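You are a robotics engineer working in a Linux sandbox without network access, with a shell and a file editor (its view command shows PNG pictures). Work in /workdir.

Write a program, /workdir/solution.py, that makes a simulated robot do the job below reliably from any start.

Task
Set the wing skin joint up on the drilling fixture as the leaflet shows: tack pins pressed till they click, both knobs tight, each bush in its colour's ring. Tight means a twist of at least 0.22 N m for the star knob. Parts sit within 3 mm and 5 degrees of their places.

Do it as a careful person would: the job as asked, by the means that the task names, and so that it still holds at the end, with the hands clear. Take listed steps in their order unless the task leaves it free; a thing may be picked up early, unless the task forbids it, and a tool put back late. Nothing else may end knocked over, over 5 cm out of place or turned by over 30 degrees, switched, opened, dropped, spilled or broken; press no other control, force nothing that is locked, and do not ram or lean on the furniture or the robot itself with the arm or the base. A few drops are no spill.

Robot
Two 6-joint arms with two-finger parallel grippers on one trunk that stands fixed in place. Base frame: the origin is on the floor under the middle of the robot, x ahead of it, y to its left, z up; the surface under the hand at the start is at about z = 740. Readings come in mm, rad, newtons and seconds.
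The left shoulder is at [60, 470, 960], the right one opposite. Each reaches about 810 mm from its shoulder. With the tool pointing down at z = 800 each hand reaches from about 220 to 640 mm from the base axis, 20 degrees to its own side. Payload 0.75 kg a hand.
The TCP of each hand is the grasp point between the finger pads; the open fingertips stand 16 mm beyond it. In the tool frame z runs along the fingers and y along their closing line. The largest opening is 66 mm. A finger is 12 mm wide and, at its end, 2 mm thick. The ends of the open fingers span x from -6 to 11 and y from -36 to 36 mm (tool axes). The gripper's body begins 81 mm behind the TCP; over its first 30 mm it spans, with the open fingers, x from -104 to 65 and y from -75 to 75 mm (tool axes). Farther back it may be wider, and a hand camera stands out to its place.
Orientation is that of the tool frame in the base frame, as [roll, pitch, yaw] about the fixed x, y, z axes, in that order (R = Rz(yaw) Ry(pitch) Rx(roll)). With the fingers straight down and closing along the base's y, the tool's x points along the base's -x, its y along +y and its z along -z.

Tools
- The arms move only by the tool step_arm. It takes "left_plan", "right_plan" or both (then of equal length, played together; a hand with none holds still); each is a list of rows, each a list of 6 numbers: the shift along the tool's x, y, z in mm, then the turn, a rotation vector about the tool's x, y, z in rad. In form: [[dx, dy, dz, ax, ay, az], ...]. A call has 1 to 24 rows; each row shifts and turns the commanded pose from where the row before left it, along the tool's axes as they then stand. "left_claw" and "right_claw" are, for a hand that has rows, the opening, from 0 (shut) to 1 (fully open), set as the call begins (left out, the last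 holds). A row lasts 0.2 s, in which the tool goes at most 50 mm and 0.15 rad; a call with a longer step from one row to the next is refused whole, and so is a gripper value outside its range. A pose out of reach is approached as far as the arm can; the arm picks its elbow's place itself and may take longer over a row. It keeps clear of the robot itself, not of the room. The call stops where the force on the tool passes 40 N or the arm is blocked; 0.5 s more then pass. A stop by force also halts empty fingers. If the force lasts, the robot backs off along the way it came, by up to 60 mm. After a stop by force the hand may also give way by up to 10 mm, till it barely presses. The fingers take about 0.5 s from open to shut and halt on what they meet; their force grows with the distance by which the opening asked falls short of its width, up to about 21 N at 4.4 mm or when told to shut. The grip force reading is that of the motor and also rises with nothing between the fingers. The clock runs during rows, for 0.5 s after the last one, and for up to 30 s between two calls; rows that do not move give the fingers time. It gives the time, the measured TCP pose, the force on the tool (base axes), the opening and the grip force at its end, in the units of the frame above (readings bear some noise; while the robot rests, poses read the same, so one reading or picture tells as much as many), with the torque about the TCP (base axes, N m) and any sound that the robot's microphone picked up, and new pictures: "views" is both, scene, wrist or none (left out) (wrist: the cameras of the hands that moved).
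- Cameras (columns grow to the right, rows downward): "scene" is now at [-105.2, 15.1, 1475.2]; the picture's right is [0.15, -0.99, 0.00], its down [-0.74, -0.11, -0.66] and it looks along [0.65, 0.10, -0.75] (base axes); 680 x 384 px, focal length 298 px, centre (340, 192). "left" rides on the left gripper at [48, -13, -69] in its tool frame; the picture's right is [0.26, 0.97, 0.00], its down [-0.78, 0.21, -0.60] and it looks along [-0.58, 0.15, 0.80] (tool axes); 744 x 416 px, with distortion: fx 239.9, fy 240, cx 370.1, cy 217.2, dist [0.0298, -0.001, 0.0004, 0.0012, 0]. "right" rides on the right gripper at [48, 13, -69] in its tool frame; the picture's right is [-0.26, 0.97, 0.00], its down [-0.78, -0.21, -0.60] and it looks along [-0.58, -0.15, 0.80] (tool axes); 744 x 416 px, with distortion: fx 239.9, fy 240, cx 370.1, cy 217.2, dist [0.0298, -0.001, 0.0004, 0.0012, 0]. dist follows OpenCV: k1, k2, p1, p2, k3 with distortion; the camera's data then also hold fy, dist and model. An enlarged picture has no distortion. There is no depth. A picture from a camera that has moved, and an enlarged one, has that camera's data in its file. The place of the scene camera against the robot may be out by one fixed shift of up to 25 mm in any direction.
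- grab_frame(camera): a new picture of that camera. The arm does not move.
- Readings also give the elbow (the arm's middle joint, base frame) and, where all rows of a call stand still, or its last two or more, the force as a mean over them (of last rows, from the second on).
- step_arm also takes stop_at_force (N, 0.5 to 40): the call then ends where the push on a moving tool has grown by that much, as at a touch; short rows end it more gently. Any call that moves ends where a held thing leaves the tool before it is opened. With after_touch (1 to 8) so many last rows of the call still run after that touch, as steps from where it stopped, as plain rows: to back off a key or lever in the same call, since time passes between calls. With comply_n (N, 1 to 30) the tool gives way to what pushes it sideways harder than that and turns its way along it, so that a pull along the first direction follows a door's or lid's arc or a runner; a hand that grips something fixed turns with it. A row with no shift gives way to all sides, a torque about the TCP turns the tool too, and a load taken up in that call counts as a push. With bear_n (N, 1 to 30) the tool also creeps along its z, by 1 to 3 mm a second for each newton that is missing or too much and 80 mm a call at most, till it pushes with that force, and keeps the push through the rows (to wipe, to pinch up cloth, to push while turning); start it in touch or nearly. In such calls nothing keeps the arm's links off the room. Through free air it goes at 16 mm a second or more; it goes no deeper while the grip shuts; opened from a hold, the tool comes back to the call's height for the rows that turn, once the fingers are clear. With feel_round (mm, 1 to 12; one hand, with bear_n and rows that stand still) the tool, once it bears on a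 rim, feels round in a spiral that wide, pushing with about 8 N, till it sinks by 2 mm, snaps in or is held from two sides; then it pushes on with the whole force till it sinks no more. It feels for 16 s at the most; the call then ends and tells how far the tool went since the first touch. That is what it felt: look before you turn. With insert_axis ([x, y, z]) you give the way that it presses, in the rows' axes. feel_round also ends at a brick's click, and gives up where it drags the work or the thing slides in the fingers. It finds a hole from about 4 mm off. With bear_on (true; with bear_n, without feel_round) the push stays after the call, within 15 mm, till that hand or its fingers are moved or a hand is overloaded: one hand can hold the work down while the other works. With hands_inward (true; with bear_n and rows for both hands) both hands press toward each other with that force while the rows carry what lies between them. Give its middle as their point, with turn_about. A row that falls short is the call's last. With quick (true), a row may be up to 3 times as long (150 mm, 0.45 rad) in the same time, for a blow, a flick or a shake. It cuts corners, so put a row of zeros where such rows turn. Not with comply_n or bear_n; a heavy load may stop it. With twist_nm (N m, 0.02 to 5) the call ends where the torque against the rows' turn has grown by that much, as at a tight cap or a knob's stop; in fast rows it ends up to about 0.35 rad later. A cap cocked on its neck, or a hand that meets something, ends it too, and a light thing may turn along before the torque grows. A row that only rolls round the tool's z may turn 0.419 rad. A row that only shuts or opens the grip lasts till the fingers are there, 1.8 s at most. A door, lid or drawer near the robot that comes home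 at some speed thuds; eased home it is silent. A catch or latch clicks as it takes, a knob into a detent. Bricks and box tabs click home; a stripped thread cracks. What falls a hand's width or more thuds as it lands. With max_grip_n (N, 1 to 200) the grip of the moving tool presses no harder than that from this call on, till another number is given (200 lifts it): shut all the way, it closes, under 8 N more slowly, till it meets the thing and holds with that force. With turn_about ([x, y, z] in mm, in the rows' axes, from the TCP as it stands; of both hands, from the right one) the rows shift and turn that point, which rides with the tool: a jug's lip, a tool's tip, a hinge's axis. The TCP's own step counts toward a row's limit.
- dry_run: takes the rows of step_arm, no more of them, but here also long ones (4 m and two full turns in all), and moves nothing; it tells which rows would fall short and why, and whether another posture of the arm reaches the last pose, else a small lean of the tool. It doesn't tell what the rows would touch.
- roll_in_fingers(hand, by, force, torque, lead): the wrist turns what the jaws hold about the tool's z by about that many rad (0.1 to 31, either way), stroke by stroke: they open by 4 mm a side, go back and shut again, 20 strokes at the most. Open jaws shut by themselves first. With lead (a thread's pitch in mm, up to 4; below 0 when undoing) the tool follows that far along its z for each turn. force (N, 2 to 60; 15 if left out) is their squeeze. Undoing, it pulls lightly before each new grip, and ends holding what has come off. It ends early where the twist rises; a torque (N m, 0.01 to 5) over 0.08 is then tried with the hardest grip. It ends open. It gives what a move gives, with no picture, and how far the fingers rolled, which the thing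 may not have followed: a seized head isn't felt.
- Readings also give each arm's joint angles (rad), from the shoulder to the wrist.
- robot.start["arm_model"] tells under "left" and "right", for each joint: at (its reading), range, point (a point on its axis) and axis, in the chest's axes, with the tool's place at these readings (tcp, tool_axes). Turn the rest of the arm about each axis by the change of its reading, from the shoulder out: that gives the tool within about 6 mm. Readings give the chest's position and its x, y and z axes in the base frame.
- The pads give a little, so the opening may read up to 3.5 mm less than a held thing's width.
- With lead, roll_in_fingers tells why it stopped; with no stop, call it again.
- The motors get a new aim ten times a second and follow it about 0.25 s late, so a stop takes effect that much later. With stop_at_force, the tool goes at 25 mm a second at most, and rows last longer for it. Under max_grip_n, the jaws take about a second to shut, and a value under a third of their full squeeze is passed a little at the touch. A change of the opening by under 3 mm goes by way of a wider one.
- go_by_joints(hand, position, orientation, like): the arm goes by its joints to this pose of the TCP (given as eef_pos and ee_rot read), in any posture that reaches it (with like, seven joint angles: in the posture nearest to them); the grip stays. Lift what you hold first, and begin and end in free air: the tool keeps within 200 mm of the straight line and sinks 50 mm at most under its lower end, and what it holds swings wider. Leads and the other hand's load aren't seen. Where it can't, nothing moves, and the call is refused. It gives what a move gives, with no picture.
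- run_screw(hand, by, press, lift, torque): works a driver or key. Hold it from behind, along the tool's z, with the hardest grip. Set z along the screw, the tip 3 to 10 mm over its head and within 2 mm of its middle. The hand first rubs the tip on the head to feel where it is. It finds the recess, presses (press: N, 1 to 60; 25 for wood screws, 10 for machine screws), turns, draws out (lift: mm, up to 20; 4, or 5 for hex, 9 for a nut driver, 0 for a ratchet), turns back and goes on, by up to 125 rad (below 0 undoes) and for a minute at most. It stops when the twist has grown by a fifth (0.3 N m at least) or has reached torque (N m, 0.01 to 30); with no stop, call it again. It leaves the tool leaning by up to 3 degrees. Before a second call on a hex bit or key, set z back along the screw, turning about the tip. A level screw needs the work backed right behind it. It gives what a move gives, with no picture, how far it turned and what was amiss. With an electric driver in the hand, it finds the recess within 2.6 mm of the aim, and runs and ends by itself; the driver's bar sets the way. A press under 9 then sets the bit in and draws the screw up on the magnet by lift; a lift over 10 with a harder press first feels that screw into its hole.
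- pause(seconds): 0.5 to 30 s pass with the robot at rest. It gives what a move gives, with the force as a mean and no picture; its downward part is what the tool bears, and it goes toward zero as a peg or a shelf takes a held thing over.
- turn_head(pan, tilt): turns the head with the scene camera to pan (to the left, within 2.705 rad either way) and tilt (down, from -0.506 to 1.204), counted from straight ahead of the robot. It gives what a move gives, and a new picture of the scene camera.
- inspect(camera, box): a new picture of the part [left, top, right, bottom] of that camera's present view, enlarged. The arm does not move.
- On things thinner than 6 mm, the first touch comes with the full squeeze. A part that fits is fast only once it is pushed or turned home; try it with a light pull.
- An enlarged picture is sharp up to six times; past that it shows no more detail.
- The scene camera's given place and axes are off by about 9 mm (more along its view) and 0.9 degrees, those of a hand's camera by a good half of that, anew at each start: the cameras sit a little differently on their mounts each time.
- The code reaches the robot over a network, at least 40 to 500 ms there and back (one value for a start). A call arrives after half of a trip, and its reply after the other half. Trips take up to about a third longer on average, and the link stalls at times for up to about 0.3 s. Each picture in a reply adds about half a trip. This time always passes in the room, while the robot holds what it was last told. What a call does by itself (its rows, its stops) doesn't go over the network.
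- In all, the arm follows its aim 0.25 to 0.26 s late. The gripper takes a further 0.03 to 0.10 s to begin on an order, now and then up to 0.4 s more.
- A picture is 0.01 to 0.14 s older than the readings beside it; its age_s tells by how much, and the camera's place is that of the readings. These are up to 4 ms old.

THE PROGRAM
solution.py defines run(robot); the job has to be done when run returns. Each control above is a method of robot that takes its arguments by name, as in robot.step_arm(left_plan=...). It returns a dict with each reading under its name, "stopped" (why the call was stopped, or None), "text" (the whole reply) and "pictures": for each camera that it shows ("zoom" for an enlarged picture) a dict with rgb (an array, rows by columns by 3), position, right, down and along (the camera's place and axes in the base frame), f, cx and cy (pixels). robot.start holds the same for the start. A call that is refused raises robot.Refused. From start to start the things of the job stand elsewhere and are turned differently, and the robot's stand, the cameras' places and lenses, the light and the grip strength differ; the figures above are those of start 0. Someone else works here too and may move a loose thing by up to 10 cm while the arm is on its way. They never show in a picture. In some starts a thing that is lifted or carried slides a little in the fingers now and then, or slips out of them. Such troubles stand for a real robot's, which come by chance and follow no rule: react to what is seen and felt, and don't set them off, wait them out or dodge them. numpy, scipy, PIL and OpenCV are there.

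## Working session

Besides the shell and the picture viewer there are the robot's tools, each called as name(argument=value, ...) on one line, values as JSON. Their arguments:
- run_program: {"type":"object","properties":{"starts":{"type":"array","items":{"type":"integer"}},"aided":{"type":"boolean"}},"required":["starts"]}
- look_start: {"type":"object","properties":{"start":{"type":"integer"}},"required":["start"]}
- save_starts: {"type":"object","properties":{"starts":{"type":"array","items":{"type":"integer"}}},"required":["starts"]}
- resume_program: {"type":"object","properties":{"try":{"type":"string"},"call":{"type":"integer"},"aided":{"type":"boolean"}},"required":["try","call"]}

Start 0 reads:
time_s: 0.0
left_eef_pos: [350.6, 35.3, 984.8]
left_ee_rot: [3.123, -0.016, 3.137]
left_ft_force: [0.6, -0.8, 0.0]
left_wrist_torque: [0.01, 0.01, 0.0]
left_grip_width: 66.2
left_gripper_force: 0.0
left_joint angles: [0.981, 0.648, 0.0, 0.852, 0.002, 1.665, 0.974]
left_elbow: [189.1, 280.2, 1164.5]
right_eef_pos: [331.0, -254.6, 1058.8]
right_ee_rot: [-3.131, -0.016, -3.14]
right_ft_force: [0.2, -0.1, -0.3]
right_wrist_torque: [0.0, -0.05, -0.01]
right_grip_width: 66.0
right_gripper_force: 0.0
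right_joint angles: [0.67, -0.031, 0.0, 1.613, 0.002, 1.58, 0.667]
right_elbow: [97.3, -438.3, 1261.9]
chest position: [0.0, 0.2, 960.0]
chest axes: [[1.0, 0.0, 0.0], [0.0, 1.0, 0.0], [0.0, 0.0, 1.0]]
head pan, tilt: [0.147, 0.853]
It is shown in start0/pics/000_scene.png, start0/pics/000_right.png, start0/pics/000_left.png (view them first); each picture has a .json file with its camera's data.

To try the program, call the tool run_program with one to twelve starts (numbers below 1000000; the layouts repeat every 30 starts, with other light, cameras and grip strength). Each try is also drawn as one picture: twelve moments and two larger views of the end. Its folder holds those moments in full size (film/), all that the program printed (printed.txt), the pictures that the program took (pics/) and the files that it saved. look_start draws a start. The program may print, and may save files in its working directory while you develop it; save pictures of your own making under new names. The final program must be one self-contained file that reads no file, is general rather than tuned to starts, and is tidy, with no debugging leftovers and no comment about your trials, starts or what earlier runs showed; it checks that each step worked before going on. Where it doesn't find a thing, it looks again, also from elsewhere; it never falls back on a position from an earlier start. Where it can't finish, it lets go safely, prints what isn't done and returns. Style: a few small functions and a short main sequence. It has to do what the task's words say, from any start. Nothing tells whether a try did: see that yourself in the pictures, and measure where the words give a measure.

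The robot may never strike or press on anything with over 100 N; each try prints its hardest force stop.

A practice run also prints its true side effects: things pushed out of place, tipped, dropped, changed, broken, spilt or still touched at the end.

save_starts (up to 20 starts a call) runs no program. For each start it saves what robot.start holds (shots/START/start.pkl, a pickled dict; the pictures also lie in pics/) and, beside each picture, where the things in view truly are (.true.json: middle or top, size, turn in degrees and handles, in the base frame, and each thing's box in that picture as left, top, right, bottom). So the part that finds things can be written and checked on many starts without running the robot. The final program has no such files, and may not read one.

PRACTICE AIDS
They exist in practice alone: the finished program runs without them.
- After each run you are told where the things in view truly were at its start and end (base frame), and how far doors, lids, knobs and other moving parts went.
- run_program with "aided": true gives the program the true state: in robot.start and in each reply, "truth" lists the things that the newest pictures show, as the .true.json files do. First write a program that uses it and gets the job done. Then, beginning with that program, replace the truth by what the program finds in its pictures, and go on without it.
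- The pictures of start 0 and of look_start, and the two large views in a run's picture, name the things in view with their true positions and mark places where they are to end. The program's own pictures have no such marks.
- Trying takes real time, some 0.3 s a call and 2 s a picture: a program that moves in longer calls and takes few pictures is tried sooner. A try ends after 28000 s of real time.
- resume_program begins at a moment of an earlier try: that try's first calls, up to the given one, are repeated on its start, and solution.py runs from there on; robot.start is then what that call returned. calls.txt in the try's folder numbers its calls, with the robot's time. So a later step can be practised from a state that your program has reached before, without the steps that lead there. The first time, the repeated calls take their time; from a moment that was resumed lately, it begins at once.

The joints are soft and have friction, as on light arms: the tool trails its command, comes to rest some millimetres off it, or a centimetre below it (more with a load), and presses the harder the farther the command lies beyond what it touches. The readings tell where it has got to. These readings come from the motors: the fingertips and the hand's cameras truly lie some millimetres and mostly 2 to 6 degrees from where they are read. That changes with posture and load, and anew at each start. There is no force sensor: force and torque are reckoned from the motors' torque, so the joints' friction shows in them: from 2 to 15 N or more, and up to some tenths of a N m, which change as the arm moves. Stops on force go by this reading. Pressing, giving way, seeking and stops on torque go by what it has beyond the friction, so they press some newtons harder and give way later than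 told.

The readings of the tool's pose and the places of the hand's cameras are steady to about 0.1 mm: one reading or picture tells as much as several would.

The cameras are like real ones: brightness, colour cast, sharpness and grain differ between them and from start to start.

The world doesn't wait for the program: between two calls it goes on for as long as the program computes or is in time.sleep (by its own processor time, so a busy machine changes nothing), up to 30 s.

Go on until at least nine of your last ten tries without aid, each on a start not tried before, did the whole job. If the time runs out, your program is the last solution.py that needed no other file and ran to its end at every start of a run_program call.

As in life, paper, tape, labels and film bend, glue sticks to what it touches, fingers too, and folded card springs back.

```bash
cd /workdir; ls -laR . | head -50; cat start0/pics/*.json
```

```text
.:
total 16
drwxr-xr-x  4 agent agent 4096 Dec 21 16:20 .
drwxr-xr-x 22 root  root  4096 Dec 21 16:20 ..
drwxr-xr-x  2 agent agent 4096 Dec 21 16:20 pics
drwxr-xr-x  3 agent agent 4096 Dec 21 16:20 start0

./pics:
total 8
drwxr-xr-x 2 agent agent 4096 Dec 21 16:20 .
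drwxr-xr-x 4 agent agent 4096 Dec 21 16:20 ..

./start0:
total 12
drwxr-xr-x 3 agent agent 4096 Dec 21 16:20 .
drwxr-xr-x 4 agent agent 4096 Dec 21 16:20 ..
drwxr-xr-x 2 agent agent 4096 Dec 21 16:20 pics

./start0/pics:
total 1184
drwxr-xr-x 2 agent agent   4096 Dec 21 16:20 .
drwxr-xr-x 3 agent agent   4096 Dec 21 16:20 ..
-rw-r--r-- 1 agent agent    272 Jan  1  1970 000_left.json
-rw-r--r-- 1 agent agent 405018 Jan  1  1970 000_left.png
-rw-r--r-- 1 agent agent    273 Jan  1  1970 000_right.json
-rw-r--r-- 1 agent agent 411854 Jan  1  1970 000_right.png
-rw-r--r-- 1 agent agent    194 Jan  1  1970 000_scene.json
-rw-r--r-- 1 agent agent 372209 Jan  1  1970 000_scene.png
{"position": [303.5, 21.6, 1054.4], "right": [-0.2497, 0.9681, 0.0228], "down": [0.7859, 0.1889, 0.5889], "along": [0.5659, 0.1649, -0.8079], "f": 239.9, "cx": 370.1, "cy": 217.2, "fy": 240.0, "dist": [0.0298, -0.001, 0.0004, 0.0012, 0], "model": "radial", "age_s": 0.033}{"position": [285.2, -240.9, 1128.8], "right": [0.2544, 0.967, -0.0141], "down": [0.7858, -0.1981, 0.5859], "along": [0.5637, -0.16, -0.8103], "f": 239.9, "cx": 370.1, "cy": 217.2, "fy": 240.0, "dist": [0.0298, -0.001, 0.0004, 0.0012, 0], "model": "radial", "age_s": 0.023}{"position": [-105.2, 15.1, 1475.2], "right": [0.1461, -0.9893, 0.0], "down": [-0.745, -0.1101, -0.658], "along": [0.6509, 0.0962, -0.7531], "f": 298.4, "cx": 340.0, "cy": 192.0, "age_s": 0.031}
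```

View /workdir/start0/pics/000_scene.png

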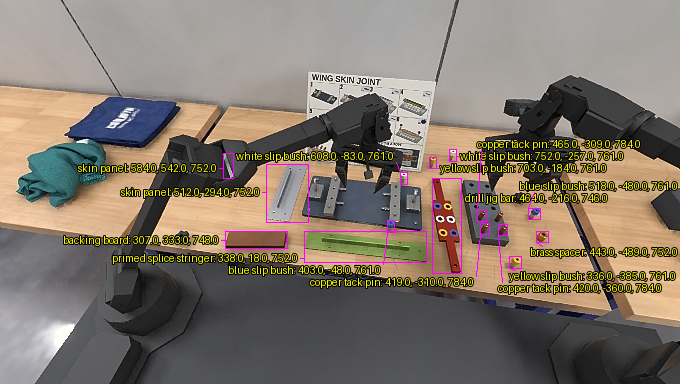

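View /workdir/start0/pics/000_right.png

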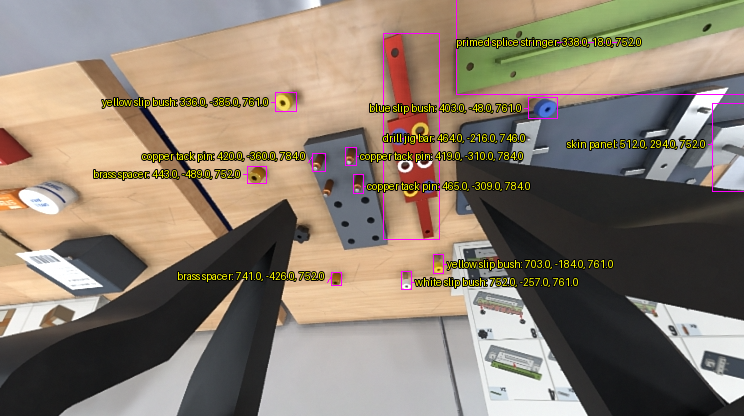

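View /workdir/start0/pics/000_left.png

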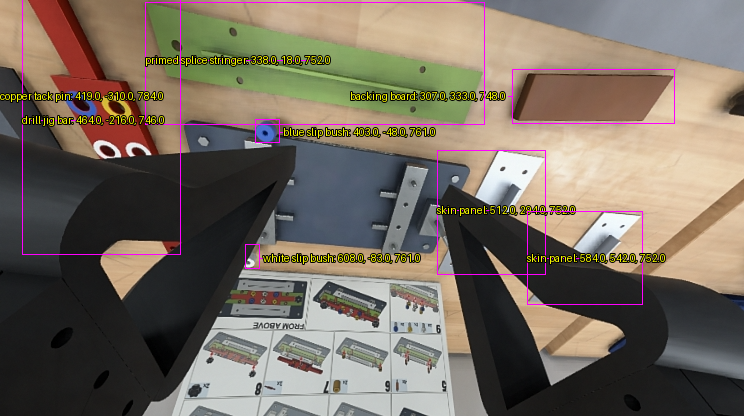

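save_starts(starts=[0,1,2,3,4,5,6,7,8,9,10,11,12,13,14,15,16,17,18,19])

```text
shots/0: start.pkl, pics/000_scene.true.json, pics/000_right.true.json, pics/000_left.true.json
shots/1: start.pkl, pics/000_scene.true.json, pics/000_right.true.json, pics/000_left.true.json
shots/2: start.pkl, pics/000_scene.true.json, pics/000_right.true.json, pics/000_left.true.json
shots/3: start.pkl, pics/000_scene.true.json, pics/000_right.true.json, pics/000_left.true.json
shots/4: start.pkl, pics/000_scene.true.json, pics/000_right.true.json, pics/000_left.true.json
shots/5: start.pkl, pics/000_scene.true.json, pics/000_right.true.json, pics/000_left.true.json
shots/6: start.pkl, pics/000_scene.true.json, pics/000_right.true.json, pics/000_left.true.json
shots/7: start.pkl, pics/000_scene.true.json, pics/000_right.true.json, pics/000_left.true.json
shots/8: start.pkl, pics/000_scene.true.json, pics/000_right.true.json, pics/000_left.true.json
shots/9: start.pkl, pics/000_scene.true.json, pics/000_right.true.json, pics/000_left.true.json
shots/10: start.pkl, pics/000_scene.true.json, pics/000_right.true.json, pics/000_left.true.json
shots/11: start.pkl, pics/000_scene.true.json, pics/000_right.true.json, pics/000_left.true.json
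shots/12: start.pkl, pics/000_scene.true.json, pics/000_right.true.json, pics/000_left.true.json
shots/13: start.pkl, pics/000_scene.true.json, pics/000_right.true.json, pics/000_left.true.json
shots/14: start.pkl, pics/000_scene.true.json, pics/000_right.true.json, pics/000_left.true.json
shots/15: start.pkl, pics/000_scene.true.json, pics/000_right.true.json, pics/000_left.true.json
shots/16: start.pkl, pics/000_scene.true.json, pics/000_right.true.json, pics/000_left.true.json
shots/17: start.pkl, pics/000_scene.true.json, pics/000_right.true.json, pics/000_left.true.json
shots/18: start.pkl, pics/000_scene.true.json, pics/000_right.true.json, pics/000_left.true.json
shots/19: start.pkl, pics/000_scene.true.json, pics/000_right.true.json, pics/000_left.true.json
```

look_start(start=1)

```text
time_s: 0.0
left_eef_pos: [350.1, 42.5, 984.6]
left_ee_rot: [3.12, -0.014, 3.138]
left_ft_force: [0.0, 1.6, -0.7]
left_wrist_torque: [-0.03, -0.02, -0.02]
left_grip_width: 65.9
left_gripper_force: 0.1
left_joint angles: [0.974, 0.618, 0.0, 0.908, 0.0, 1.644, 0.97]
left_elbow: [185.5, 286.5, 1171.5]
right_eef_pos: [446.7, -352.8, 1023.2]
right_ee_rot: [-3.135, -0.021, -3.138]
right_ft_force: [-1.0, 0.0, 0.0]
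right_wrist_torque: [-0.03, 0.05, 0.01]
right_grip_width: 66.3
right_gripper_force: 0.2
right_joint angles: [0.295, 0.169, 0.0, 1.478, 0.0, 1.517, 0.291]
right_elbow: [163.7, -435.5, 1245.6]
chest position: [-0.1, -0.1, 960.0]
chest axes: [[1.0, 0.0, 0.0], [0.0, 1.0, 0.0], [0.0, 0.0, 1.0]]
head pan, tilt: [-0.014, 0.754]
pictures: runs/002_start1/pics/000_scene.png, runs/002_start1/pics/000_right.png, runs/002_start1/pics/000_left.png
```

```bash
nproc; free -g; python3 -c "import cv2, scipy, numpy, sys; print(cv2.__version__, scipy.__version__, numpy.__version__, sys.version)"; pip list 2>/dev/null
```

```text
2
               total        used        free      shared  buff/cache   available
Mem:               3           0           3           0           0           3
Swap:              0           0           0
4.12.0 1.16.1 2.3.5 3.13.15 (main, Aug  5 2026, 12:25:43) [GCC 15.3.0]
```

```bash
cd /workdir; ls -R shots/0; python3 -c "
import json
for c in ['scene','right','left']:
    d=json.load(open(f'shots/0/pics/000_{c}.true.json'))
    print(c, type(d))
    for t in (d if isinstance(d,list) else d.items()): print(t)
import pickle
s=pickle.load(open('shots/0/start.pkl','rb'))
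for k,v in s.items():
    if k!='pictures': print(k, v)
print({k:{kk:(vv if kk!='rgb' else vv.shape) for kk,vv in v.items()} for k,v in s['pictures'].items()})
"; python3 -m pip list 2>/dev/null; ls $(python3 -c "import numpy,os;print(os.path.dirname(os.path.dirname(numpy.__file__)))"); which gcc g++
```

```text
shots/0:
pics
start.pkl

shots/0/pics:
000_left.json
000_left.png
000_left.true.json
000_right.json
000_right.png
000_right.true.json
000_scene.json
000_scene.png
000_scene.true.json
scene <class 'dict'>
('time_s', 0.0)
('things', [{'name': 'backing board', 'centre': [307.0, 333.0, 748.0], 'size': [169.0, 50.0, 16.0], 'yaw': -81.0, 'tilt': 0, 'foot_top_z': [740.0, 756.0], 'box': [225, 231, 287, 248]}, {'name': 'skin panel', 'centre': [512.0, 294.0, 752.0], 'size': [250.0, 75.0, 24.0], 'yaw': 0.0, 'tilt': 0, 'foot_top_z': [740.0, 764.0], 'box': [266, 164, 308, 222]}, {'name': 'skin panel', 'centre': [584.0, 542.0, 752.0], 'size': [250.0, 75.0, 24.0], 'yaw': 3.0, 'tilt': 0, 'foot_top_z': [740.0, 764.0], 'box': [223, 153, 233, 178]}, {'name': 'primed splice stringer', 'centre': [338.0, 18.0, 752.0], 'size': [344.0, 58.0, 24.0], 'yaw': -88.0, 'tilt': 0, 'foot_top_z': [740.0, 764.0], 'box': [304, 231, 426, 262]}, {'name': 'drill jig bar', 'centre': [464.0, -216.0, 746.0], 'size': [344.0, 58.0, 12.0], 'yaw': -174.0, 'tilt': 0, 'foot_top_z': [740.0, 752.0], 'box': [432, 178, 461, 273]}, {'name': 'blue slip bush', 'centre': [403.0, -48.0, 761.0], 'size': [20.0, 20.0, 42.0], 'yaw': -28.0, 'tilt': 0, 'foot_top_z': [740.0, 782.0], 'box': [387, 220, 394, 232]}, {'name': 'blue slip bush', 'centre': [518.0, -480.0, 761.0], 'size': [20.0, 20.0, 42.0], 'yaw': 5.0, 'tilt': 0, 'foot_top_z': [740.0, 782.0], 'box': [528, 208, 540, 219]}, {'name': 'yellow slip bush', 'centre': [703.0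, -184.0, 761.0], 'size': [20.0, 20.0, 42.0], 'yaw': -92.0, 'tilt': 0, 'foot_top_z': [740.0, 782.0], 'box': [429, 157, 436, 168]}, {'name': 'yellow slip bush', 'centre': [336.0, -385.0, 761.0], 'size': [20.0, 20.0, 42.0], 'yaw': -83.0, 'tilt': 0, 'foot_top_z': [740.0, 782.0], 'box': [509, 256, 521, 268]}, {'name': 'white slip bush', 'centre': [608.0, -83.0, 761.0], 'size': [20.0, 20.0, 42.0], 'yaw': 160.0, 'tilt': 0, 'foot_top_z': [740.0, 782.0], 'box': [400, 172, 407, 184]}, {'name': 'white slip bush', 'centre': [752.0, -257.0, 761.0], 'size': [20.0, 20.0, 42.0], 'yaw': -62.0, 'tilt': 0, 'foot_top_z': [740.0, 782.0], 'box': [449, 149, 456, 161]}, {'name': 'brass spacer', 'centre': [443.0, -489.0, 752.0], 'size': [22.0, 22.0, 24.0], 'yaw': 56.0, 'tilt': 0, 'foot_top_z': [740.0, 764.0], 'box': [536, 231, 548, 242]}, {'name': 'brass spacer', 'centre': [741.0, -426.0, 752.0], 'size': [22.0, 22.0, 24.0], 'yaw': 158.0, 'tilt': 0, 'foot_top_z': [740.0, 764.0]}, {'name': 'copper tack pin', 'centre': [419.0, -310.0, 784.0], 'size': [13.0, 13.0, 60.0], 'yaw': -88.0, 'tilt': 0, 'foot_top_z': [754.0, 814.0], 'box': [480, 223, 489, 234]}, {'name': 'copper tack pin', 'centre': [420.0, -360.0, 784.0], 'size': [13.0, 13.0, 60.0], 'yaw': -88.0, 'tilt': 0, 'foot_top_z': [754.0, 814.0], 'box': [498, 224, 507, 235]}, {'name': 'copper tack pin', 'centre': [465.0, -309.0, 784.0], 'size': [13.0, 13.0, 60.0], 'yaw': -88.0, 'tilt': 0, 'foot_top_z': [754.0, 814.0], 'box': [477, 210, 486, 221]}])
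right <class 'dict'>
('time_s', 0.0)
('things', [{'name': 'backing board', 'centre': [307.0, 333.0, 748.0], 'size': [169.0, 50.0, 16.0], 'yaw': -81.0, 'tilt': 0, 'foot_top_z': [740.0, 756.0]}, {'name': 'skin panel', 'centre': [512.0, 294.0, 752.0], 'size': [250.0, 75.0, 24.0], 'yaw': 0.0, 'tilt': 0, 'foot_top_z': [740.0, 764.0], 'box': [712, 103, 780, 191]}, {'name': 'skin panel', 'centre': [584.0, 542.0, 752.0], 'size': [250.0, 75.0, 24.0], 'yaw': 3.0, 'tilt': 0, 'foot_top_z': [740.0, 764.0]}, {'name': 'primed splice stringer', 'centre': [338.0, 18.0, 752.0], 'size': [344.0, 58.0, 24.0], 'yaw': -88.0, 'tilt': 0, 'foot_top_z': [740.0, 764.0], 'box': [456, -15, 785, 94]}, {'name': 'drill jig bar', 'centre': [464.0, -216.0, 746.0], 'size': [344.0, 58.0, 12.0], 'yaw': -174.0, 'tilt': 0, 'foot_top_z': [740.0, 752.0], 'box': [383, 33, 439, 239]}, {'name': 'blue slip bush', 'centre': [403.0, -48.0, 761.0], 'size': [20.0, 20.0, 42.0], 'yaw': -28.0, 'tilt': 0, 'foot_top_z': [740.0, 782.0], 'box': [528, 97, 557, 118]}, {'name': 'blue slip bush', 'centre': [518.0, -480.0, 761.0], 'size': [20.0, 20.0, 42.0], 'yaw': 5.0, 'tilt': 0, 'foot_top_z': [740.0, 782.0]}, {'name': 'yellow slip bush', 'centre': [703.0, -184.0, 761.0], 'size': [20.0, 20.0, 42.0], 'yaw': -92.0, 'tilt': 0, 'foot_top_z': [740.0, 782.0], 'box': [433, 254, 443, 273]}, {'name': 'yellow slip bush', 'centre': [336.0, -385.0, 761.0], 'size': [20.0, 20.0, 42.0], 'yaw': -83.0, 'tilt': 0, 'foot_top_z': [740.0, 782.0], 'box': [275, 92, 296, 111]}, {'name': 'white slip bush', 'centre': [608.0, -83.0, 761.0], 'size': [20.0, 20.0, 42.0], 'yaw': 160.0, 'tilt': 0, 'foot_top_z': [740.0, 782.0]}, {'name': 'white slip bush', 'centre': [752.0, -257.0, 761.0], 'size': [20.0, 20.0, 42.0], 'yaw': -62.0, 'tilt': 0, 'foot_top_z': [740.0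, 782.0], 'box': [401, 271, 411, 289]}, {'name': 'brass spacer', 'centre': [443.0, -489.0, 752.0], 'size': [22.0, 22.0, 24.0], 'yaw': 56.0, 'tilt': 0, 'foot_top_z': [740.0, 764.0], 'box': [247, 166, 266, 183]}, {'name': 'brass spacer', 'centre': [741.0, -426.0, 752.0], 'size': [22.0, 22.0, 24.0], 'yaw': 158.0, 'tilt': 0, 'foot_top_z': [740.0, 764.0], 'box': [331, 272, 341, 285]}, {'name': 'copper tack pin', 'centre': [419.0, -310.0, 784.0], 'size': [13.0, 13.0, 60.0], 'yaw': -88.0, 'tilt': 0, 'foot_top_z': [754.0, 814.0], 'box': [345, 147, 356, 165]}, {'name': 'copper tack pin', 'centre': [420.0, -360.0, 784.0], 'size': [13.0, 13.0, 60.0], 'yaw': -88.0, 'tilt': 0, 'foot_top_z': [754.0, 814.0], 'box': [312, 153, 325, 171]}, {'name': 'copper tack pin', 'centre': [465.0, -309.0, 784.0], 'size': [13.0, 13.0, 60.0], 'yaw': -88.0, 'tilt': 0, 'foot_top_z': [754.0, 814.0], 'box': [353, 174, 363, 193]}])
left <class 'dict'>
('time_s', 0.0)
('things', [{'name': 'backing board', 'centre': [307.0, 333.0, 748.0], 'size': [169.0, 50.0, 16.0], 'yaw': -81.0, 'tilt': 0, 'foot_top_z': [740.0, 756.0], 'box': [512, 69, 674, 123]}, {'name': 'skin panel', 'centre': [512.0, 294.0, 752.0], 'size': [250.0, 75.0, 24.0], 'yaw': 0.0, 'tilt': 0, 'foot_top_z': [740.0, 764.0], 'box': [437, 150, 545, 274]}, {'name': 'skin panel', 'centre': [584.0, 542.0, 752.0], 'size': [250.0, 75.0, 24.0], 'yaw': 3.0, 'tilt': 0, 'foot_top_z': [740.0, 764.0], 'box': [527, 211, 642, 304]}, {'name': 'primed splice stringer', 'centre': [338.0, 18.0, 752.0], 'size': [344.0, 58.0, 24.0], 'yaw': -88.0, 'tilt': 0, 'foot_top_z': [740.0, 764.0], 'box': [145, 2, 484, 124]}, {'name': 'drill jig bar', 'centre': [464.0, -216.0, 746.0], 'size': [344.0, 58.0, 12.0], 'yaw': -174.0, 'tilt': 0, 'foot_top_z': [740.0, 752.0], 'box': [22,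 -10, 180, 254]}, {'name': 'blue slip bush', 'centre': [403.0, -48.0, 761.0], 'size': [20.0, 20.0, 42.0], 'yaw': -28.0, 'tilt': 0, 'foot_top_z': [740.0, 782.0], 'box': [255, 119, 279, 142]}, {'name': 'blue slip bush', 'centre': [518.0, -480.0, 761.0], 'size': [20.0, 20.0, 42.0], 'yaw': 5.0, 'tilt': 0, 'foot_top_z': [740.0, 782.0]}, {'name': 'yellow slip bush', 'centre': [703.0, -184.0, 761.0], 'size': [20.0, 20.0, 42.0], 'yaw': -92.0, 'tilt': 0, 'foot_top_z': [740.0, 782.0]}, {'name': 'yellow slip bush', 'centre': [336.0, -385.0, 761.0], 'size': [20.0, 20.0, 42.0], 'yaw': -83.0, 'tilt': 0, 'foot_top_z': [740.0, 782.0]}, {'name': 'white slip bush', 'centre': [608.0, -83.0, 761.0], 'size': [20.0, 20.0, 42.0], 'yaw': 160.0, 'tilt': 0, 'foot_top_z': [740.0, 782.0], 'box': [245, 244, 259, 268]}, {'name': 'white slip bush', 'centre': [752.0, -257.0, 761.0], 'size': [20.0, 20.0, 42.0], 'yaw': -62.0, 'tilt': 0, 'foot_top_z': [740.0, 782.0]}, {'name': 'brass spacer', 'centre': [443.0, -489.0, 752.0], 'size': [22.0, 22.0, 24.0], 'yaw': 56.0, 'tilt': 0, 'foot_top_z': [740.0, 764.0]}, {'name': 'brass spacer', 'centre': [741.0, -426.0, 752.0], 'size': [22.0, 22.0, 24.0], 'yaw': 158.0, 'tilt': 0, 'foot_top_z': [740.0, 764.0]}, {'name': 'copper tack pin', 'centre': [419.0, -310.0, 784.0], 'size': [13.0, 13.0, 60.0], 'yaw': -88.0, 'tilt': 0, 'foot_top_z': [754.0, 814.0], 'box': [-36, 90, -28, 103]}, {'name': 'copper tack pin', 'centre': [420.0, -360.0, 784.0], 'size': [13.0, 13.0, 60.0], 'yaw': -88.0, 'tilt': 0, 'foot_top_z': [754.0, 814.0]}, {'name': 'copper tack pin', 'centre': [465.0, -309.0, 784.0], 'size': [13.0, 13.0, 60.0], 'yaw': -88.0, 'tilt': 0, 'foot_top_z': [754.0, 814.0]}])
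stopped None
text time_s: 0.0
left_eef_pos: [350.6, 35.3, 984.8]
left_ee_rot: [3.123, -0.016, 3.137]
left_ft_force: [0.6, -0.8, 0.0]
left_wrist_torque: [0.01, 0.01, 0.0]
left_grip_width: 66.2
left_gripper_force: 0.0
left_joint angles: [0.981, 0.648, 0.0, 0.852, 0.002, 1.665, 0.974]
left_elbow: [189.1, 280.2, 1164.5]
right_eef_pos: [331.0, -254.6, 1058.8]
right_ee_rot: [-3.131, -0.016, -3.14]
right_ft_force: [0.2, -0.1, -0.3]
right_wrist_torque: [0.0, -0.05, -0.01]
right_grip_width: 66.0
right_gripper_force: 0.0
right_joint angles: [0.67, -0.031, 0.0, 1.613, 0.002, 1.58, 0.667]
right_elbow: [97.3, -438.3, 1261.9]
chest position: [0.0, 0.2, 960.0]
chest axes: [[1.0, 0.0, 0.0], [0.0, 1.0, 0.0], [0.0, 0.0, 1.0]]
head pan, tilt: [0.147, 0.853]
time_s 0.0
left_eef_pos [350.6, 35.3, 984.8]
left_ee_rot [3.123, -0.016, 3.137]
left_ft_force [0.6, -0.8, 0.0]
left_wrist_torque [0.01, 0.01, 0.0]
left_grip_width 66.2
left_gripper_force 0.0
left_joint angles [0.981, 0.648, 0.0, 0.852, 0.002, 1.665, 0.974]
left_elbow [189.1, 280.2, 1164.5]
right_eef_pos [331.0, -254.6, 1058.8]
right_ee_rot [-3.131, -0.016, -3.14]
right_ft_force [0.2, -0.1, -0.3]
right_wrist_torque [0.0, -0.05, -0.01]
right_grip_width 66.0
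right_gripper_force 0.0
right_joint angles [0.67, -0.031, 0.0, 1.613, 0.002, 1.58, 0.667]
right_elbow [97.3, -438.3, 1261.9]
chest position [0.0, 0.2, 960.0]
chest axes [[1.0, 0.0, 0.0], [0.0, 1.0, 0.0], [0.0, 0.0, 1.0]]
head pan, tilt [0.147, 0.853]
arm_model {'left': {'at': [0.98122, 0.64804, 0.0, 0.85224, 0.00244, 1.66574, 0.97477], 'range': [[-3.05433, 3.05433], [-1.81514, 1.22173], [0.0, 0.0], [0.03491, 3.10669], [-3.05433, 3.05433], [-1.8326, 2.19911], [-3.05433, 3.05433]], 'point': [[60.0, 470.0, -48.1], [60.0, 470.0, 0.0], [60.0, 470.0, 0.0], [187.1, 280.0, 203.2], [298.0, 114.2, 217.3], [353.5, 31.3, 224.4], [351.8, 33.3, 119.7]], 'axis': [[0.0, 0.0, -1.0], [0.8312, 0.556, 0.0], [0.0, 0.0, 0.0], [0.8312, 0.556, 0.0], [-0.5546, 0.8291, -0.0705], [0.8313, 0.5558, -0.0024], [0.0155, -0.019, 0.9997]], 'slides': [False, False, False, False, False, False, False], 'tcp': [350.4, 35.1, 24.7], 'tool_axes': [[-0.9999, 0.0058, 0.0148], [0.0061, 0.9998, 0.0189], [-0.0147, 0.019, -0.9997]]}, 'right': {'at': [0.67021, -0.03124, 0.0, 1.61268, 0.00175, 1.58022, 0.66759], 'range': [[-3.05433, 3.05433], [-1.81514, 1.22173], [0.0, 0.0], [0.03491, 3.10669], [-3.05433, 3.05433], [-1.8326, 2.19911], [-3.05433, 3.05433]], 'point': [[60.0, -470.0, -48.0], [60.0, -470.0, 0.0], [60.0, -470.0, 0.0], [99.3, -438.8, 301.7], [256.1, -314.6, 299.6], [334.4, -252.5, 298.5], [332.7, -253.7, 193.8]], 'axis': [[0.0, 0.0, 1.0], [-0.6211, 0.7837, 0.0], [0.0, 0.0, 0.0], [-0.6211, 0.7837, 0.0], [0.7837, 0.6211, -0.0107], [-0.6211, 0.7837, 0.0017], [-0.0169, -0.0112, -0.9998]], 'slides': [False, False, False, False, False, False, False], 'tcp': [331.1, -254.7, 98.8], 'tool_axes': [[-0.9999, -0.0017, 0.0161], [-0.0019, 0.9999, -0.0111], [-0.0161, -0.0112, -0.9998]]}}
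{'scene': {'position': array([-105.2,   15.1, 1475.2]), 'right': array([ 0.1461, -0.9893,  0.    ]), 'down': array([-0.745 , -0.1101, -0.658 ]), 'along': array([ 0.6509,  0.0962, -0.7531]), 'f': 298.4, 'cx': 340.0, 'cy': 192.0, 'age_s': 0.031, 'rgb': (384, 680, 3)}, 'right': {'position': array([ 285.2, -240.9, 1128.8]), 'right': array([ 0.2544,  0.967 , -0.0141]), 'down': array([ 0.7858, -0.1981,  0.5859]), 'along': array([ 0.5637, -0.16  , -0.8103]), 'f': 239.9, 'cx': 370.1, 'cy': 217.2, 'fy': 240.0, 'dist': array([ 0.0298, -0.001 ,  0.0004,  0.0012,  0.    ]), 'model': 'radial', 'age_s': 0.023, 'rgb': (416, 744, 3)}, 'left': {'position': array([ 303.5,   21.6, 1054.4]), 'right': array([-0.2497,  0.9681,  0.0228]), 'down': array([0.7859, 0.1889, 0.5889]), 'along': array([ 0.5659,  0.1649, -0.8079]), 'f': 239.9, 'cx': 370.1, 'cy': 217.2, 'fy': 240.0, 'dist': array([ 0.0298, -0.001 ,  0.0004,  0.0012,  0.    ]), 'model': 'radial', 'age_s': 0.033, 'rgb': (416, 744, 3)}}
OpenGL
PIL
__pycache__
absl
absl_py-2.2.2.dist-info
etils
etils-1.12.0.dist-info
fsspec
fsspec-2024.12.0.dist-info
glfw
glfw-2.10.0.dist-info
importlib_resources
importlib_resources-6.4.4.dist-info
mujoco
mujoco-3.10.0.dist-info
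mujoco.libs
numpy
numpy-2.3.5.dist-info
numpy.libs
pillow-12.3.0.dist-info
pillow.libs
pyopengl-3.1.10.dist-info
scipy
scipy-1.16.1.dist-info
scipy.libs
typing_extensions-4.15.0.dist-info
typing_extensions.py
zipp
zipp-3.21.0.dist-infowhich: no gcc in (/usr/local/sbin:/usr/local/bin:/usr/sbin:/usr/bin:/sbin:/bin)
which: no g++ in (/usr/local/sbin:/usr/local/bin:/usr/sbin:/usr/bin:/sbin:/bin)
```

View /workdir/runs/002_start1/pics/000_scene.png

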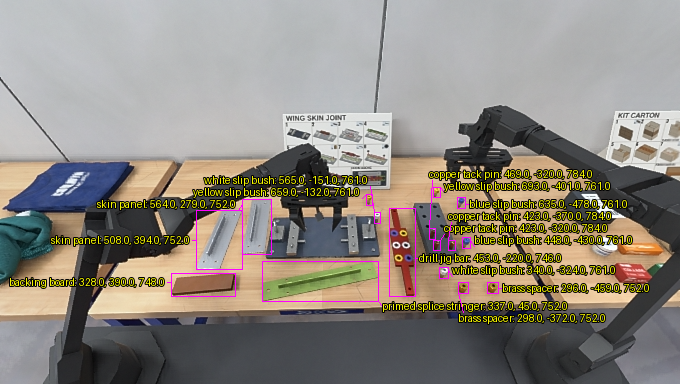

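```bash
cd /workdir; cat > solution.py <<'EOF'
import numpy as np, pickle
from scipy.spatial.transform import Rotation as Rot
from PIL import Image

def run(robot):
    st = robot.start
    print(st.get('truth'))
    def go(side, p, R):
        nonlocal st
        p0 = np.array(st[side+'_eef_pos']); R0 = Rot.from_euler('xyz', st[side+'_ee_rot'])
        n = int(max(np.linalg.norm(p-p0)/30, (R0.inv()*R).magnitude()/0.12))+1
        rv = (R0.inv()*R).as_rotvec()/n
        rows=[]; Rc=R0
        for i in range(n):
            rows.append(list(Rc.inv().apply((p-p0)/n))+list(rv)); Rc=Rc*Rot.from_rotvec(rv)
        for i in range(0,n,24):
            st = robot.step_arm(**{side+'_plan':rows[i:i+24]})
        print(st['text'])
    D = Rot.from_euler('xyz',[np.pi,0,np.pi])
    go('left', np.array([330,330,1050.]), D)
    go('right', np.array([300,-420,1050.]), D)
    r = robot.turn_head(pan=0, tilt=0.75)
    for box in ([280,90,420,200],[280,90,350,145],[350,90,420,145],[280,140,350,200],[350,140,420,200],[280,200,400,270],[380,190,500,300],[170,190,290,300]):
        robot.inspect(camera='scene', box=box)
    go('left', np.array([520,20,1000.]), Rot.from_euler('y',-0.5)*D)
    robot.grab_frame(camera='left')
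    for x in (200,320,440):
        for y in (0,100,200):
            robot.inspect(camera='left', box=[x,y,x+180,y+110])
EOF
```

```text
(no output)
```

run_program(starts=[0], aided=true)

```text
start 0: the program ran to its end; ended at 11 s after 22 calls; force stops 0; side effects: none; picture: runs/003_start0/film.png
truly, at the start (base frame, mm): backing board middle [307.0, 333.0, 748.0], turned -81.0 degrees; skin panel middle [512.0, 294.0, 752.0], turned 0.0 degrees; skin panel middle [584.0, 542.0, 752.0], turned 3.0 degrees; primed splice stringer middle [338.0, 18.0, 752.0], turned -88.0 degrees; drill jig bar middle [464.0, -216.0, 746.0], turned -174.0 degrees; blue slip bush middle [403.0, -48.0, 761.0], turned -28.0 degrees; blue slip bush middle [518.0, -480.0, 761.0], turned 5.0 degrees; yellow slip bush middle [703.0, -184.0, 761.0], turned -92.0 degrees; yellow slip bush middle [336.0, -385.0, 761.0], turned -83.0 degrees; white slip bush middle [608.0, -83.0, 761.0], turned 160.0 degrees; white slip bush middle [752.0, -257.0, 761.0], turned -62.0 degrees; brass spacer middle [443.0, -489.0, 752.0], turned 56.0 degrees; brass spacer middle [741.0, -426.0, 752.0], turned 158.0 degrees; copper tack pin middle [419.0, -310.0, 784.0], turned -88.0 degrees; copper tack pin middle [420.0, -360.0, 784.0], turned -88.0 degrees; copper tack pin middle [465.0, -309.0, 784.0], turned -88.0 degrees
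truly, at the end (base frame, mm): backing board middle [307.0, 333.0, 748.0], turned -81.0 degrees; skin panel middle [512.0, 294.0, 752.0], turned 0.0 degrees; skin panel middle [584.0, 542.0, 752.0], turned 3.0 degrees; primed splice stringer middle [338.0, 18.0, 752.0], turned -88.0 degrees; drill jig bar middle [464.0, -216.0, 746.0], turned -174.0 degrees; blue slip bush middle [403.0, -48.0, 761.0], turned -28.0 degrees; blue slip bush middle [518.0, -480.0, 761.0], turned 5.0 degrees; yellow slip bush middle [703.0, -184.0, 761.0], turned -92.0 degrees; yellow slip bush middle [336.0, -385.0, 761.0], turned -83.0 degrees; white slip bush middle [608.0, -83.0, 761.0], turned 160.0 degrees; white slip bush middle [752.0, -257.0, 761.0], turned -62.0 degrees; brass spacer middle [443.0, -489.0, 752.0], turned 56.0 degrees; brass spacer middle [741.0, -426.0, 752.0], turned 158.0 degrees; copper tack pin middle [419.0, -310.0, 784.0], turned -88.0 degrees; copper tack pin middle [420.0, -360.0, 784.0], turned -88.0 degrees; copper tack pin middle [465.0, -309.0, 784.0], turned -88.0 degrees

left_eef_pos: [330.6, 330.0, 1048.2]
left_ee_rot: [-3.13, -0.004, -3.14]
left_ft_force: [5.9, -3.9, 3.3]
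left_wrist_torque: [0.04, -0.06, 0.11]
left_grip_width: 66.2
left_gripper_force: 0.2
left_joint angles: [0.469, -0.18, 0.0, 1.81, 0.012, 1.51, 0.469]
left_elbow: [63.2, 469.7, 1264.9]
right_eef_pos: [331.0, -254.7, 1058.7]
right_ee_rot: [-3.131, -0.016, -3.14]
right_ft_force: [0.7, 1.1, 0.8]
right_wrist_torque: [-0.03, 0.03, 0.01]
right_grip_width: 66.0
right_gripper_force: 0.1
right_joint angles: [0.67, -0.031, 0.0, 1.613, 0.002, 1.58, 0.667]
right_elbow: [97.3, -438.3, 1261.9]
left joints allow a turn about the tool's z of: [3.491, -2.443]
chest position: [0.0, 0.2, 960.0]
chest axes: [[1.0, 0.0, 0.0], [0.0, 1.0, 0.0], [0.0, 0.0, 1.0]]
head pan, tilt: [0.147, 0.853]
time_s: 4.6
left_eef_pos: [330.1, 330.4, 1047.8]
left_ee_rot: [-3.127, -0.004, 3.14]
left_ft_force: [5.6, -4.3, 1.6]
left_wrist_torque: [0.08, -0.05, 0.07]
left_grip_width: 66.2
left_gripper_force: 0.1
left_joint angles: [0.468, -0.183, 0.0, 1.815, 0.014, 1.508, 0.464]
left_elbow: [63.2, 469.7, 1264.9]
right_eef_pos: [303.4, -418.0, 1048.7]
right_ee_rot: [3.135, -0.003, 3.137]
right_ft_force: [6.7, 1.8, 4.3]
right_wrist_torque: [-0.08, 0.1, -0.09]
right_grip_width: 66.0
right_gripper_force: 0.1
right_joint angles: [0.204, -0.361, 0.0, 1.976, 0.007, 1.531, 0.209]
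right_elbow: [9.8, -480.8, 1263.6]
right joints allow a turn about the tool's z of: [2.793, -3.142]
chest position: [0.0, 0.2, 960.0]
chest axes: [[1.0, 0.0, 0.0], [0.0, 1.0, 0.0], [0.0, 0.0, 1.0]]
head pan, tilt: [0.147, 0.853]
time_s: 9.9
left_eef_pos: [510.9, 36.4, 1004.4]
left_ee_rot: [3.14, 0.477, 3.138]
left_ft_force: [-6.0, 7.4, -1.3]
left_wrist_torque: [-0.14, 0.02, 0.04]
left_grip_width: 66.2
left_gripper_force: 0.1
left_joint angles: [0.88, 0.953, 0.0, 0.29, -0.361, 1.58, 0.813]
left_elbow: [237.2, 252.1, 1085.0]
left hand out of reach, approached as far as the arm can: row 13 (row 13: the arm is stretched; short by 19.0 mm and 0.017 rad)
right_eef_pos: [302.4, -418.4, 1048.4]
right_ee_rot: [3.135, -0.003, 3.138]
right_ft_force: [6.0, 2.5, 2.0]
right_wrist_torque: [-0.03, 0.04, -0.1]
right_grip_width: 66.0
right_gripper_force: 0.1
right_joint angles: [0.204, -0.365, 0.0, 1.979, 0.009, 1.529, 0.206]
right_elbow: [10.5, -482.4, 1266.0]
left joints allow a turn about the tool's z of: [3.84, -2.269]
chest position: [0.0, 0.2, 960.0]
chest axes: [[1.0, 0.0, 0.0], [0.0, 1.0, 0.0], [0.0, 0.0, 1.0]]
head pan, tilt: [0.0, 0.752]
```

```bash
cd /workdir; ls runs/003_start0 runs/003_start0/pics; cat runs/003_start0/calls.txt; head -c 1500 runs/003_start0/printed.txt; python3 -c "
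from PIL import Image; import glob
for f in sorted(glob.glob('runs/003_start0/pics/*.png')): print(f, Image.open(f).size)"
```

```text
runs/003_start0:
calls.txt
film
film.png
pics
printed.txt
solution.py

runs/003_start0/pics:
000_left.json
000_left.png
000_right.json
000_right.png
000_scene.json
000_scene.png
003_scene.json
003_scene.png
004_zoom.json
004_zoom.png
005_zoom.json
005_zoom.png
006_zoom.json
006_zoom.png
007_zoom.json
007_zoom.png
008_zoom.json
008_zoom.png
009_zoom.json
009_zoom.png
010_zoom.json
010_zoom.png
011_zoom.json
011_zoom.png
013_left.json
013_left.png
014_zoom.json
014_zoom.png
015_zoom.json
015_zoom.png
016_zoom.json
016_zoom.png
017_zoom.json
017_zoom.png
018_zoom.json
018_zoom.png
019_zoom.json
019_zoom.png
020_zoom.json
020_zoom.png
022_zoom.json
022_zoom.png
023_zoom.json
023_zoom.png
1 2.8 s step_arm
2 4.6 s step_arm
3 5.8 s turn_head
4 5.9 s inspect
5 6.0 s inspect
6 6.1 s inspect
7 6.2 s inspect
8 6.3 s inspect
9 6.4 s inspect
10 6.5 s inspect
11 6.6 s inspect
12 9.9 s step_arm
13 10.0 s grab_frame
14 10.1 s inspect
15 10.2 s inspect
16 10.3 s inspect
17 10.4 s inspect
18 10.6 s inspect
19 10.7 s inspect
20 10.8 s inspect
21 10.9 s inspect
22 11.0 s inspect
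[{'name': 'backing board', 'centre': [307.0, 333.0, 748.0], 'size': [169.0, 50.0, 16.0], 'yaw': -81.0, 'tilt': 0, 'foot_top_z': [740.0, 756.0]}, {'name': 'skin panel', 'centre': [512.0, 294.0, 752.0], 'size': [250.0, 75.0, 24.0], 'yaw': 0.0, 'tilt': 0, 'foot_top_z': [740.0, 764.0]}, {'name': 'skin panel', 'centre': [584.0, 542.0, 752.0], 'size': [250.0, 75.0, 24.0], 'yaw': 3.0, 'tilt': 0, 'foot_top_z': [740.0, 764.0]}, {'name': 'primed splice stringer', 'centre': [338.0, 18.0, 752.0], 'size': [344.0, 58.0, 24.0], 'yaw': -88.0, 'tilt': 0, 'foot_top_z': [740.0, 764.0]}, {'name': 'drill jig bar', 'centre': [464.0, -216.0, 746.0], 'size': [344.0, 58.0, 12.0], 'yaw': -174.0, 'tilt': 0, 'foot_top_z': [740.0, 752.0]}, {'name': 'blue slip bush', 'centre': [403.0, -48.0, 761.0], 'size': [20.0, 20.0, 42.0], 'yaw': -28.0, 'tilt': 0, 'foot_top_z': [740.0, 782.0]}, {'name': 'blue slip bush', 'centre': [518.0, -480.0, 761.0], 'size': [20.0, 20.0, 42.0], 'yaw': 5.0, 'tilt': 0, 'foot_top_z': [740.0, 782.0]}, {'name': 'yellow slip bush', 'centre': [703.0, -184.0, 761.0], 'size': [20.0, 20.0, 42.0], 'yaw': -92.0, 'tilt': 0, 'foot_top_z': [740.0, 782.0]}, {'name': 'yellow slip bush', 'centre': [336.0, -385.0, 761.0], 'size': [20.0, 20.0, 42.0], 'yaw': -83.0, 'tilt': 0, 'foot_top_z': [740.0, 782.0]}, {'name': 'white slip bush', 'centre': [608.0, -83.0, 761.0], 'size': [20.0, 20.0, 42.0], 'yaw': 160.0, 'tilt': 0, 'foot_top_z': [740.0, 782.0]}, {'name': 'white slip bush', 'centre': [752.0, -257.0,runs/003_start0/pics/000_left.png (744, 416)
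runs/003_start0/pics/000_right.png (744, 416)
runs/003_start0/pics/000_scene.png (680, 384)
runs/003_start0/pics/003_scene.png (680, 384)
runs/003_start0/pics/004_zoom.png (680, 384)
runs/003_start0/pics/005_zoom.png (680, 384)
runs/003_start0/pics/006_zoom.png (680, 384)
runs/003_start0/pics/007_zoom.png (680, 384)
runs/003_start0/pics/008_zoom.png (680, 384)
runs/003_start0/pics/009_zoom.png (680, 384)
runs/003_start0/pics/010_zoom.png (680, 384)
runs/003_start0/pics/011_zoom.png (680, 384)
runs/003_start0/pics/013_left.png (744, 416)
runs/003_start0/pics/014_zoom.png (744, 417)
runs/003_start0/pics/015_zoom.png (744, 417)
runs/003_start0/pics/016_zoom.png (744, 417)
runs/003_start0/pics/017_zoom.png (744, 417)
runs/003_start0/pics/018_zoom.png (744, 417)
runs/003_start0/pics/019_zoom.png (744, 417)
runs/003_start0/pics/020_zoom.png (744, 417)
runs/003_start0/pics/022_zoom.png (744, 417)
runs/003_start0/pics/023_zoom.png (744, 417)
```

View /workdir/runs/003_start0/film.png

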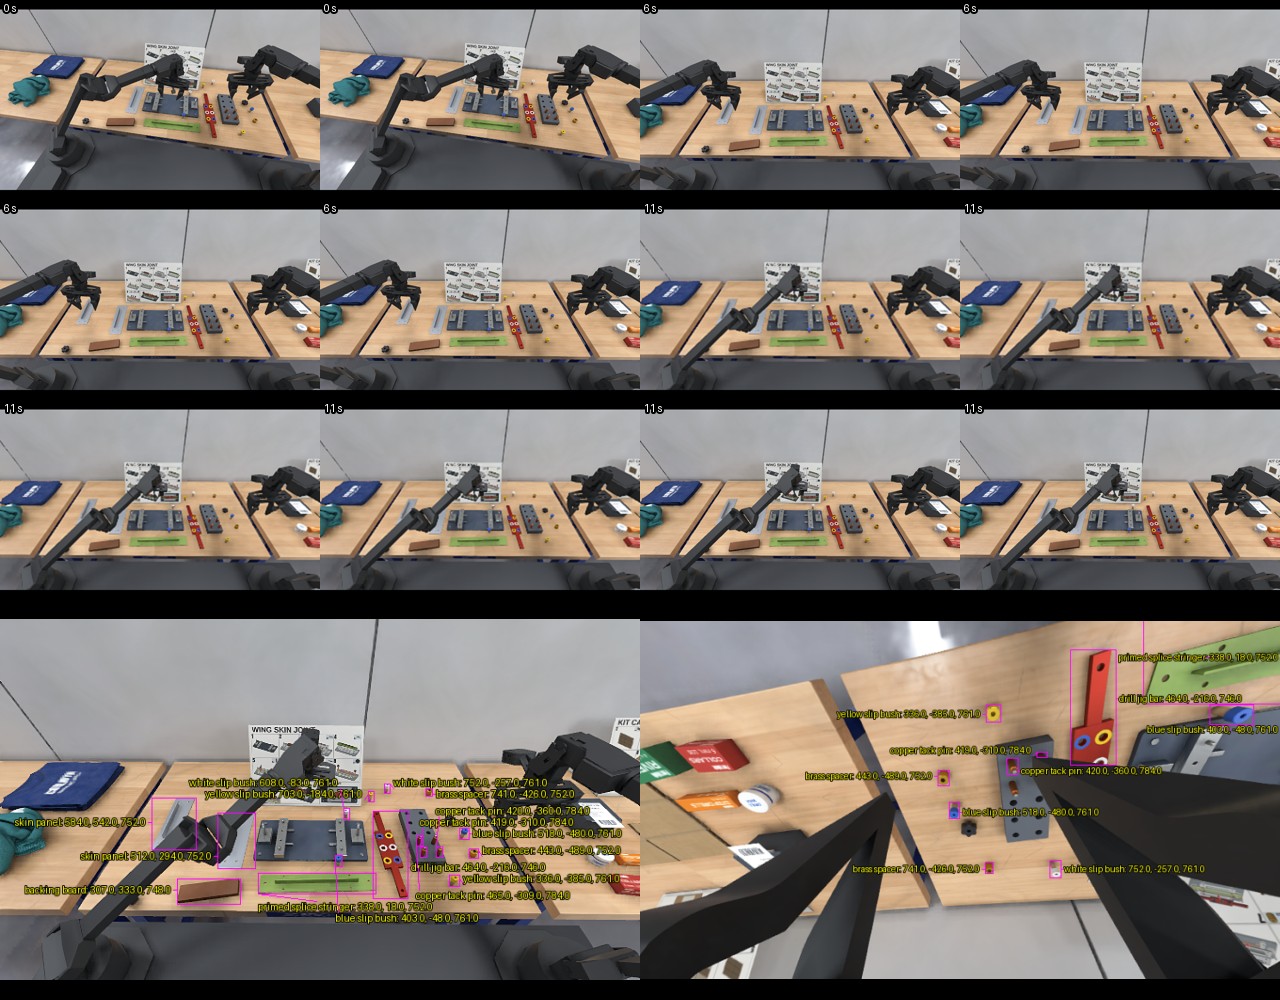

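```bash
cd /workdir; mkdir -p tmp; cat > mont.py <<'EOF'
import sys
from PIL import Image, ImageDraw
def mont(files, out, cols=2, scale=1.0, rot=0):
    ims=[Image.open(f).convert('RGB') for f in files]
    if rot: ims=[i.rotate(rot,expand=True) for i in ims]
    ims=[i.resize((int(i.width*scale),int(i.height*scale)),Image.LANCZOS) for i in ims]
    w=max(i.width for i in ims);h=max(i.height for i in ims)
    rows=(len(ims)+cols-1)//cols
    M=Image.new('RGB',(w*cols,h*rows))
    for k,i in enumerate(ims):
        ImageDraw.Draw(i).text((3,3),files[k].split('/')[-1],fill=(255,0,255))
        M.paste(i,((k%cols)*w,(k//cols)*h))
    M.save(out)
if __name__=='__main__':
    mont(sys.argv[4:],sys.argv[1],int(sys.argv[2]),float(sys.argv[3]))
EOF
P=runs/003_start0/pics; python3 mont.py tmp/a.png 2 1 $P/003_scene.png $P/004_zoom.png $P/009_zoom.png $P/010_zoom.png $P/011_zoom.png $P/013_left.png;  python3 mont.py tmp/b.png 2 1 $P/005_zoom.png $P/006_zoom.png $P/007_zoom.png $P/008_zoom.png; cat $P/004_zoom.json $P/014_zoom.json
```

```text
{"position": [-96.6, -0.0, 1486.0], "right": [-0.0007, -1.0, 0.0], "down": [-0.6831, 0.0004, -0.7304], "along": [0.7304, -0.0005, -0.6831], "f": 1041.8, "cx": 305.1, "cy": 356.1, "age_s": 0.025}{"position": [436.6, 24.0, 1044.0], "right": [-0.2239, 0.9677, -0.1157], "down": [0.4158, 0.2023, 0.8867], "along": [0.8814, 0.1505, -0.4477], "f": 933.7, "cx": 678.5, "cy": 826.7, "age_s": 0.044}
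```

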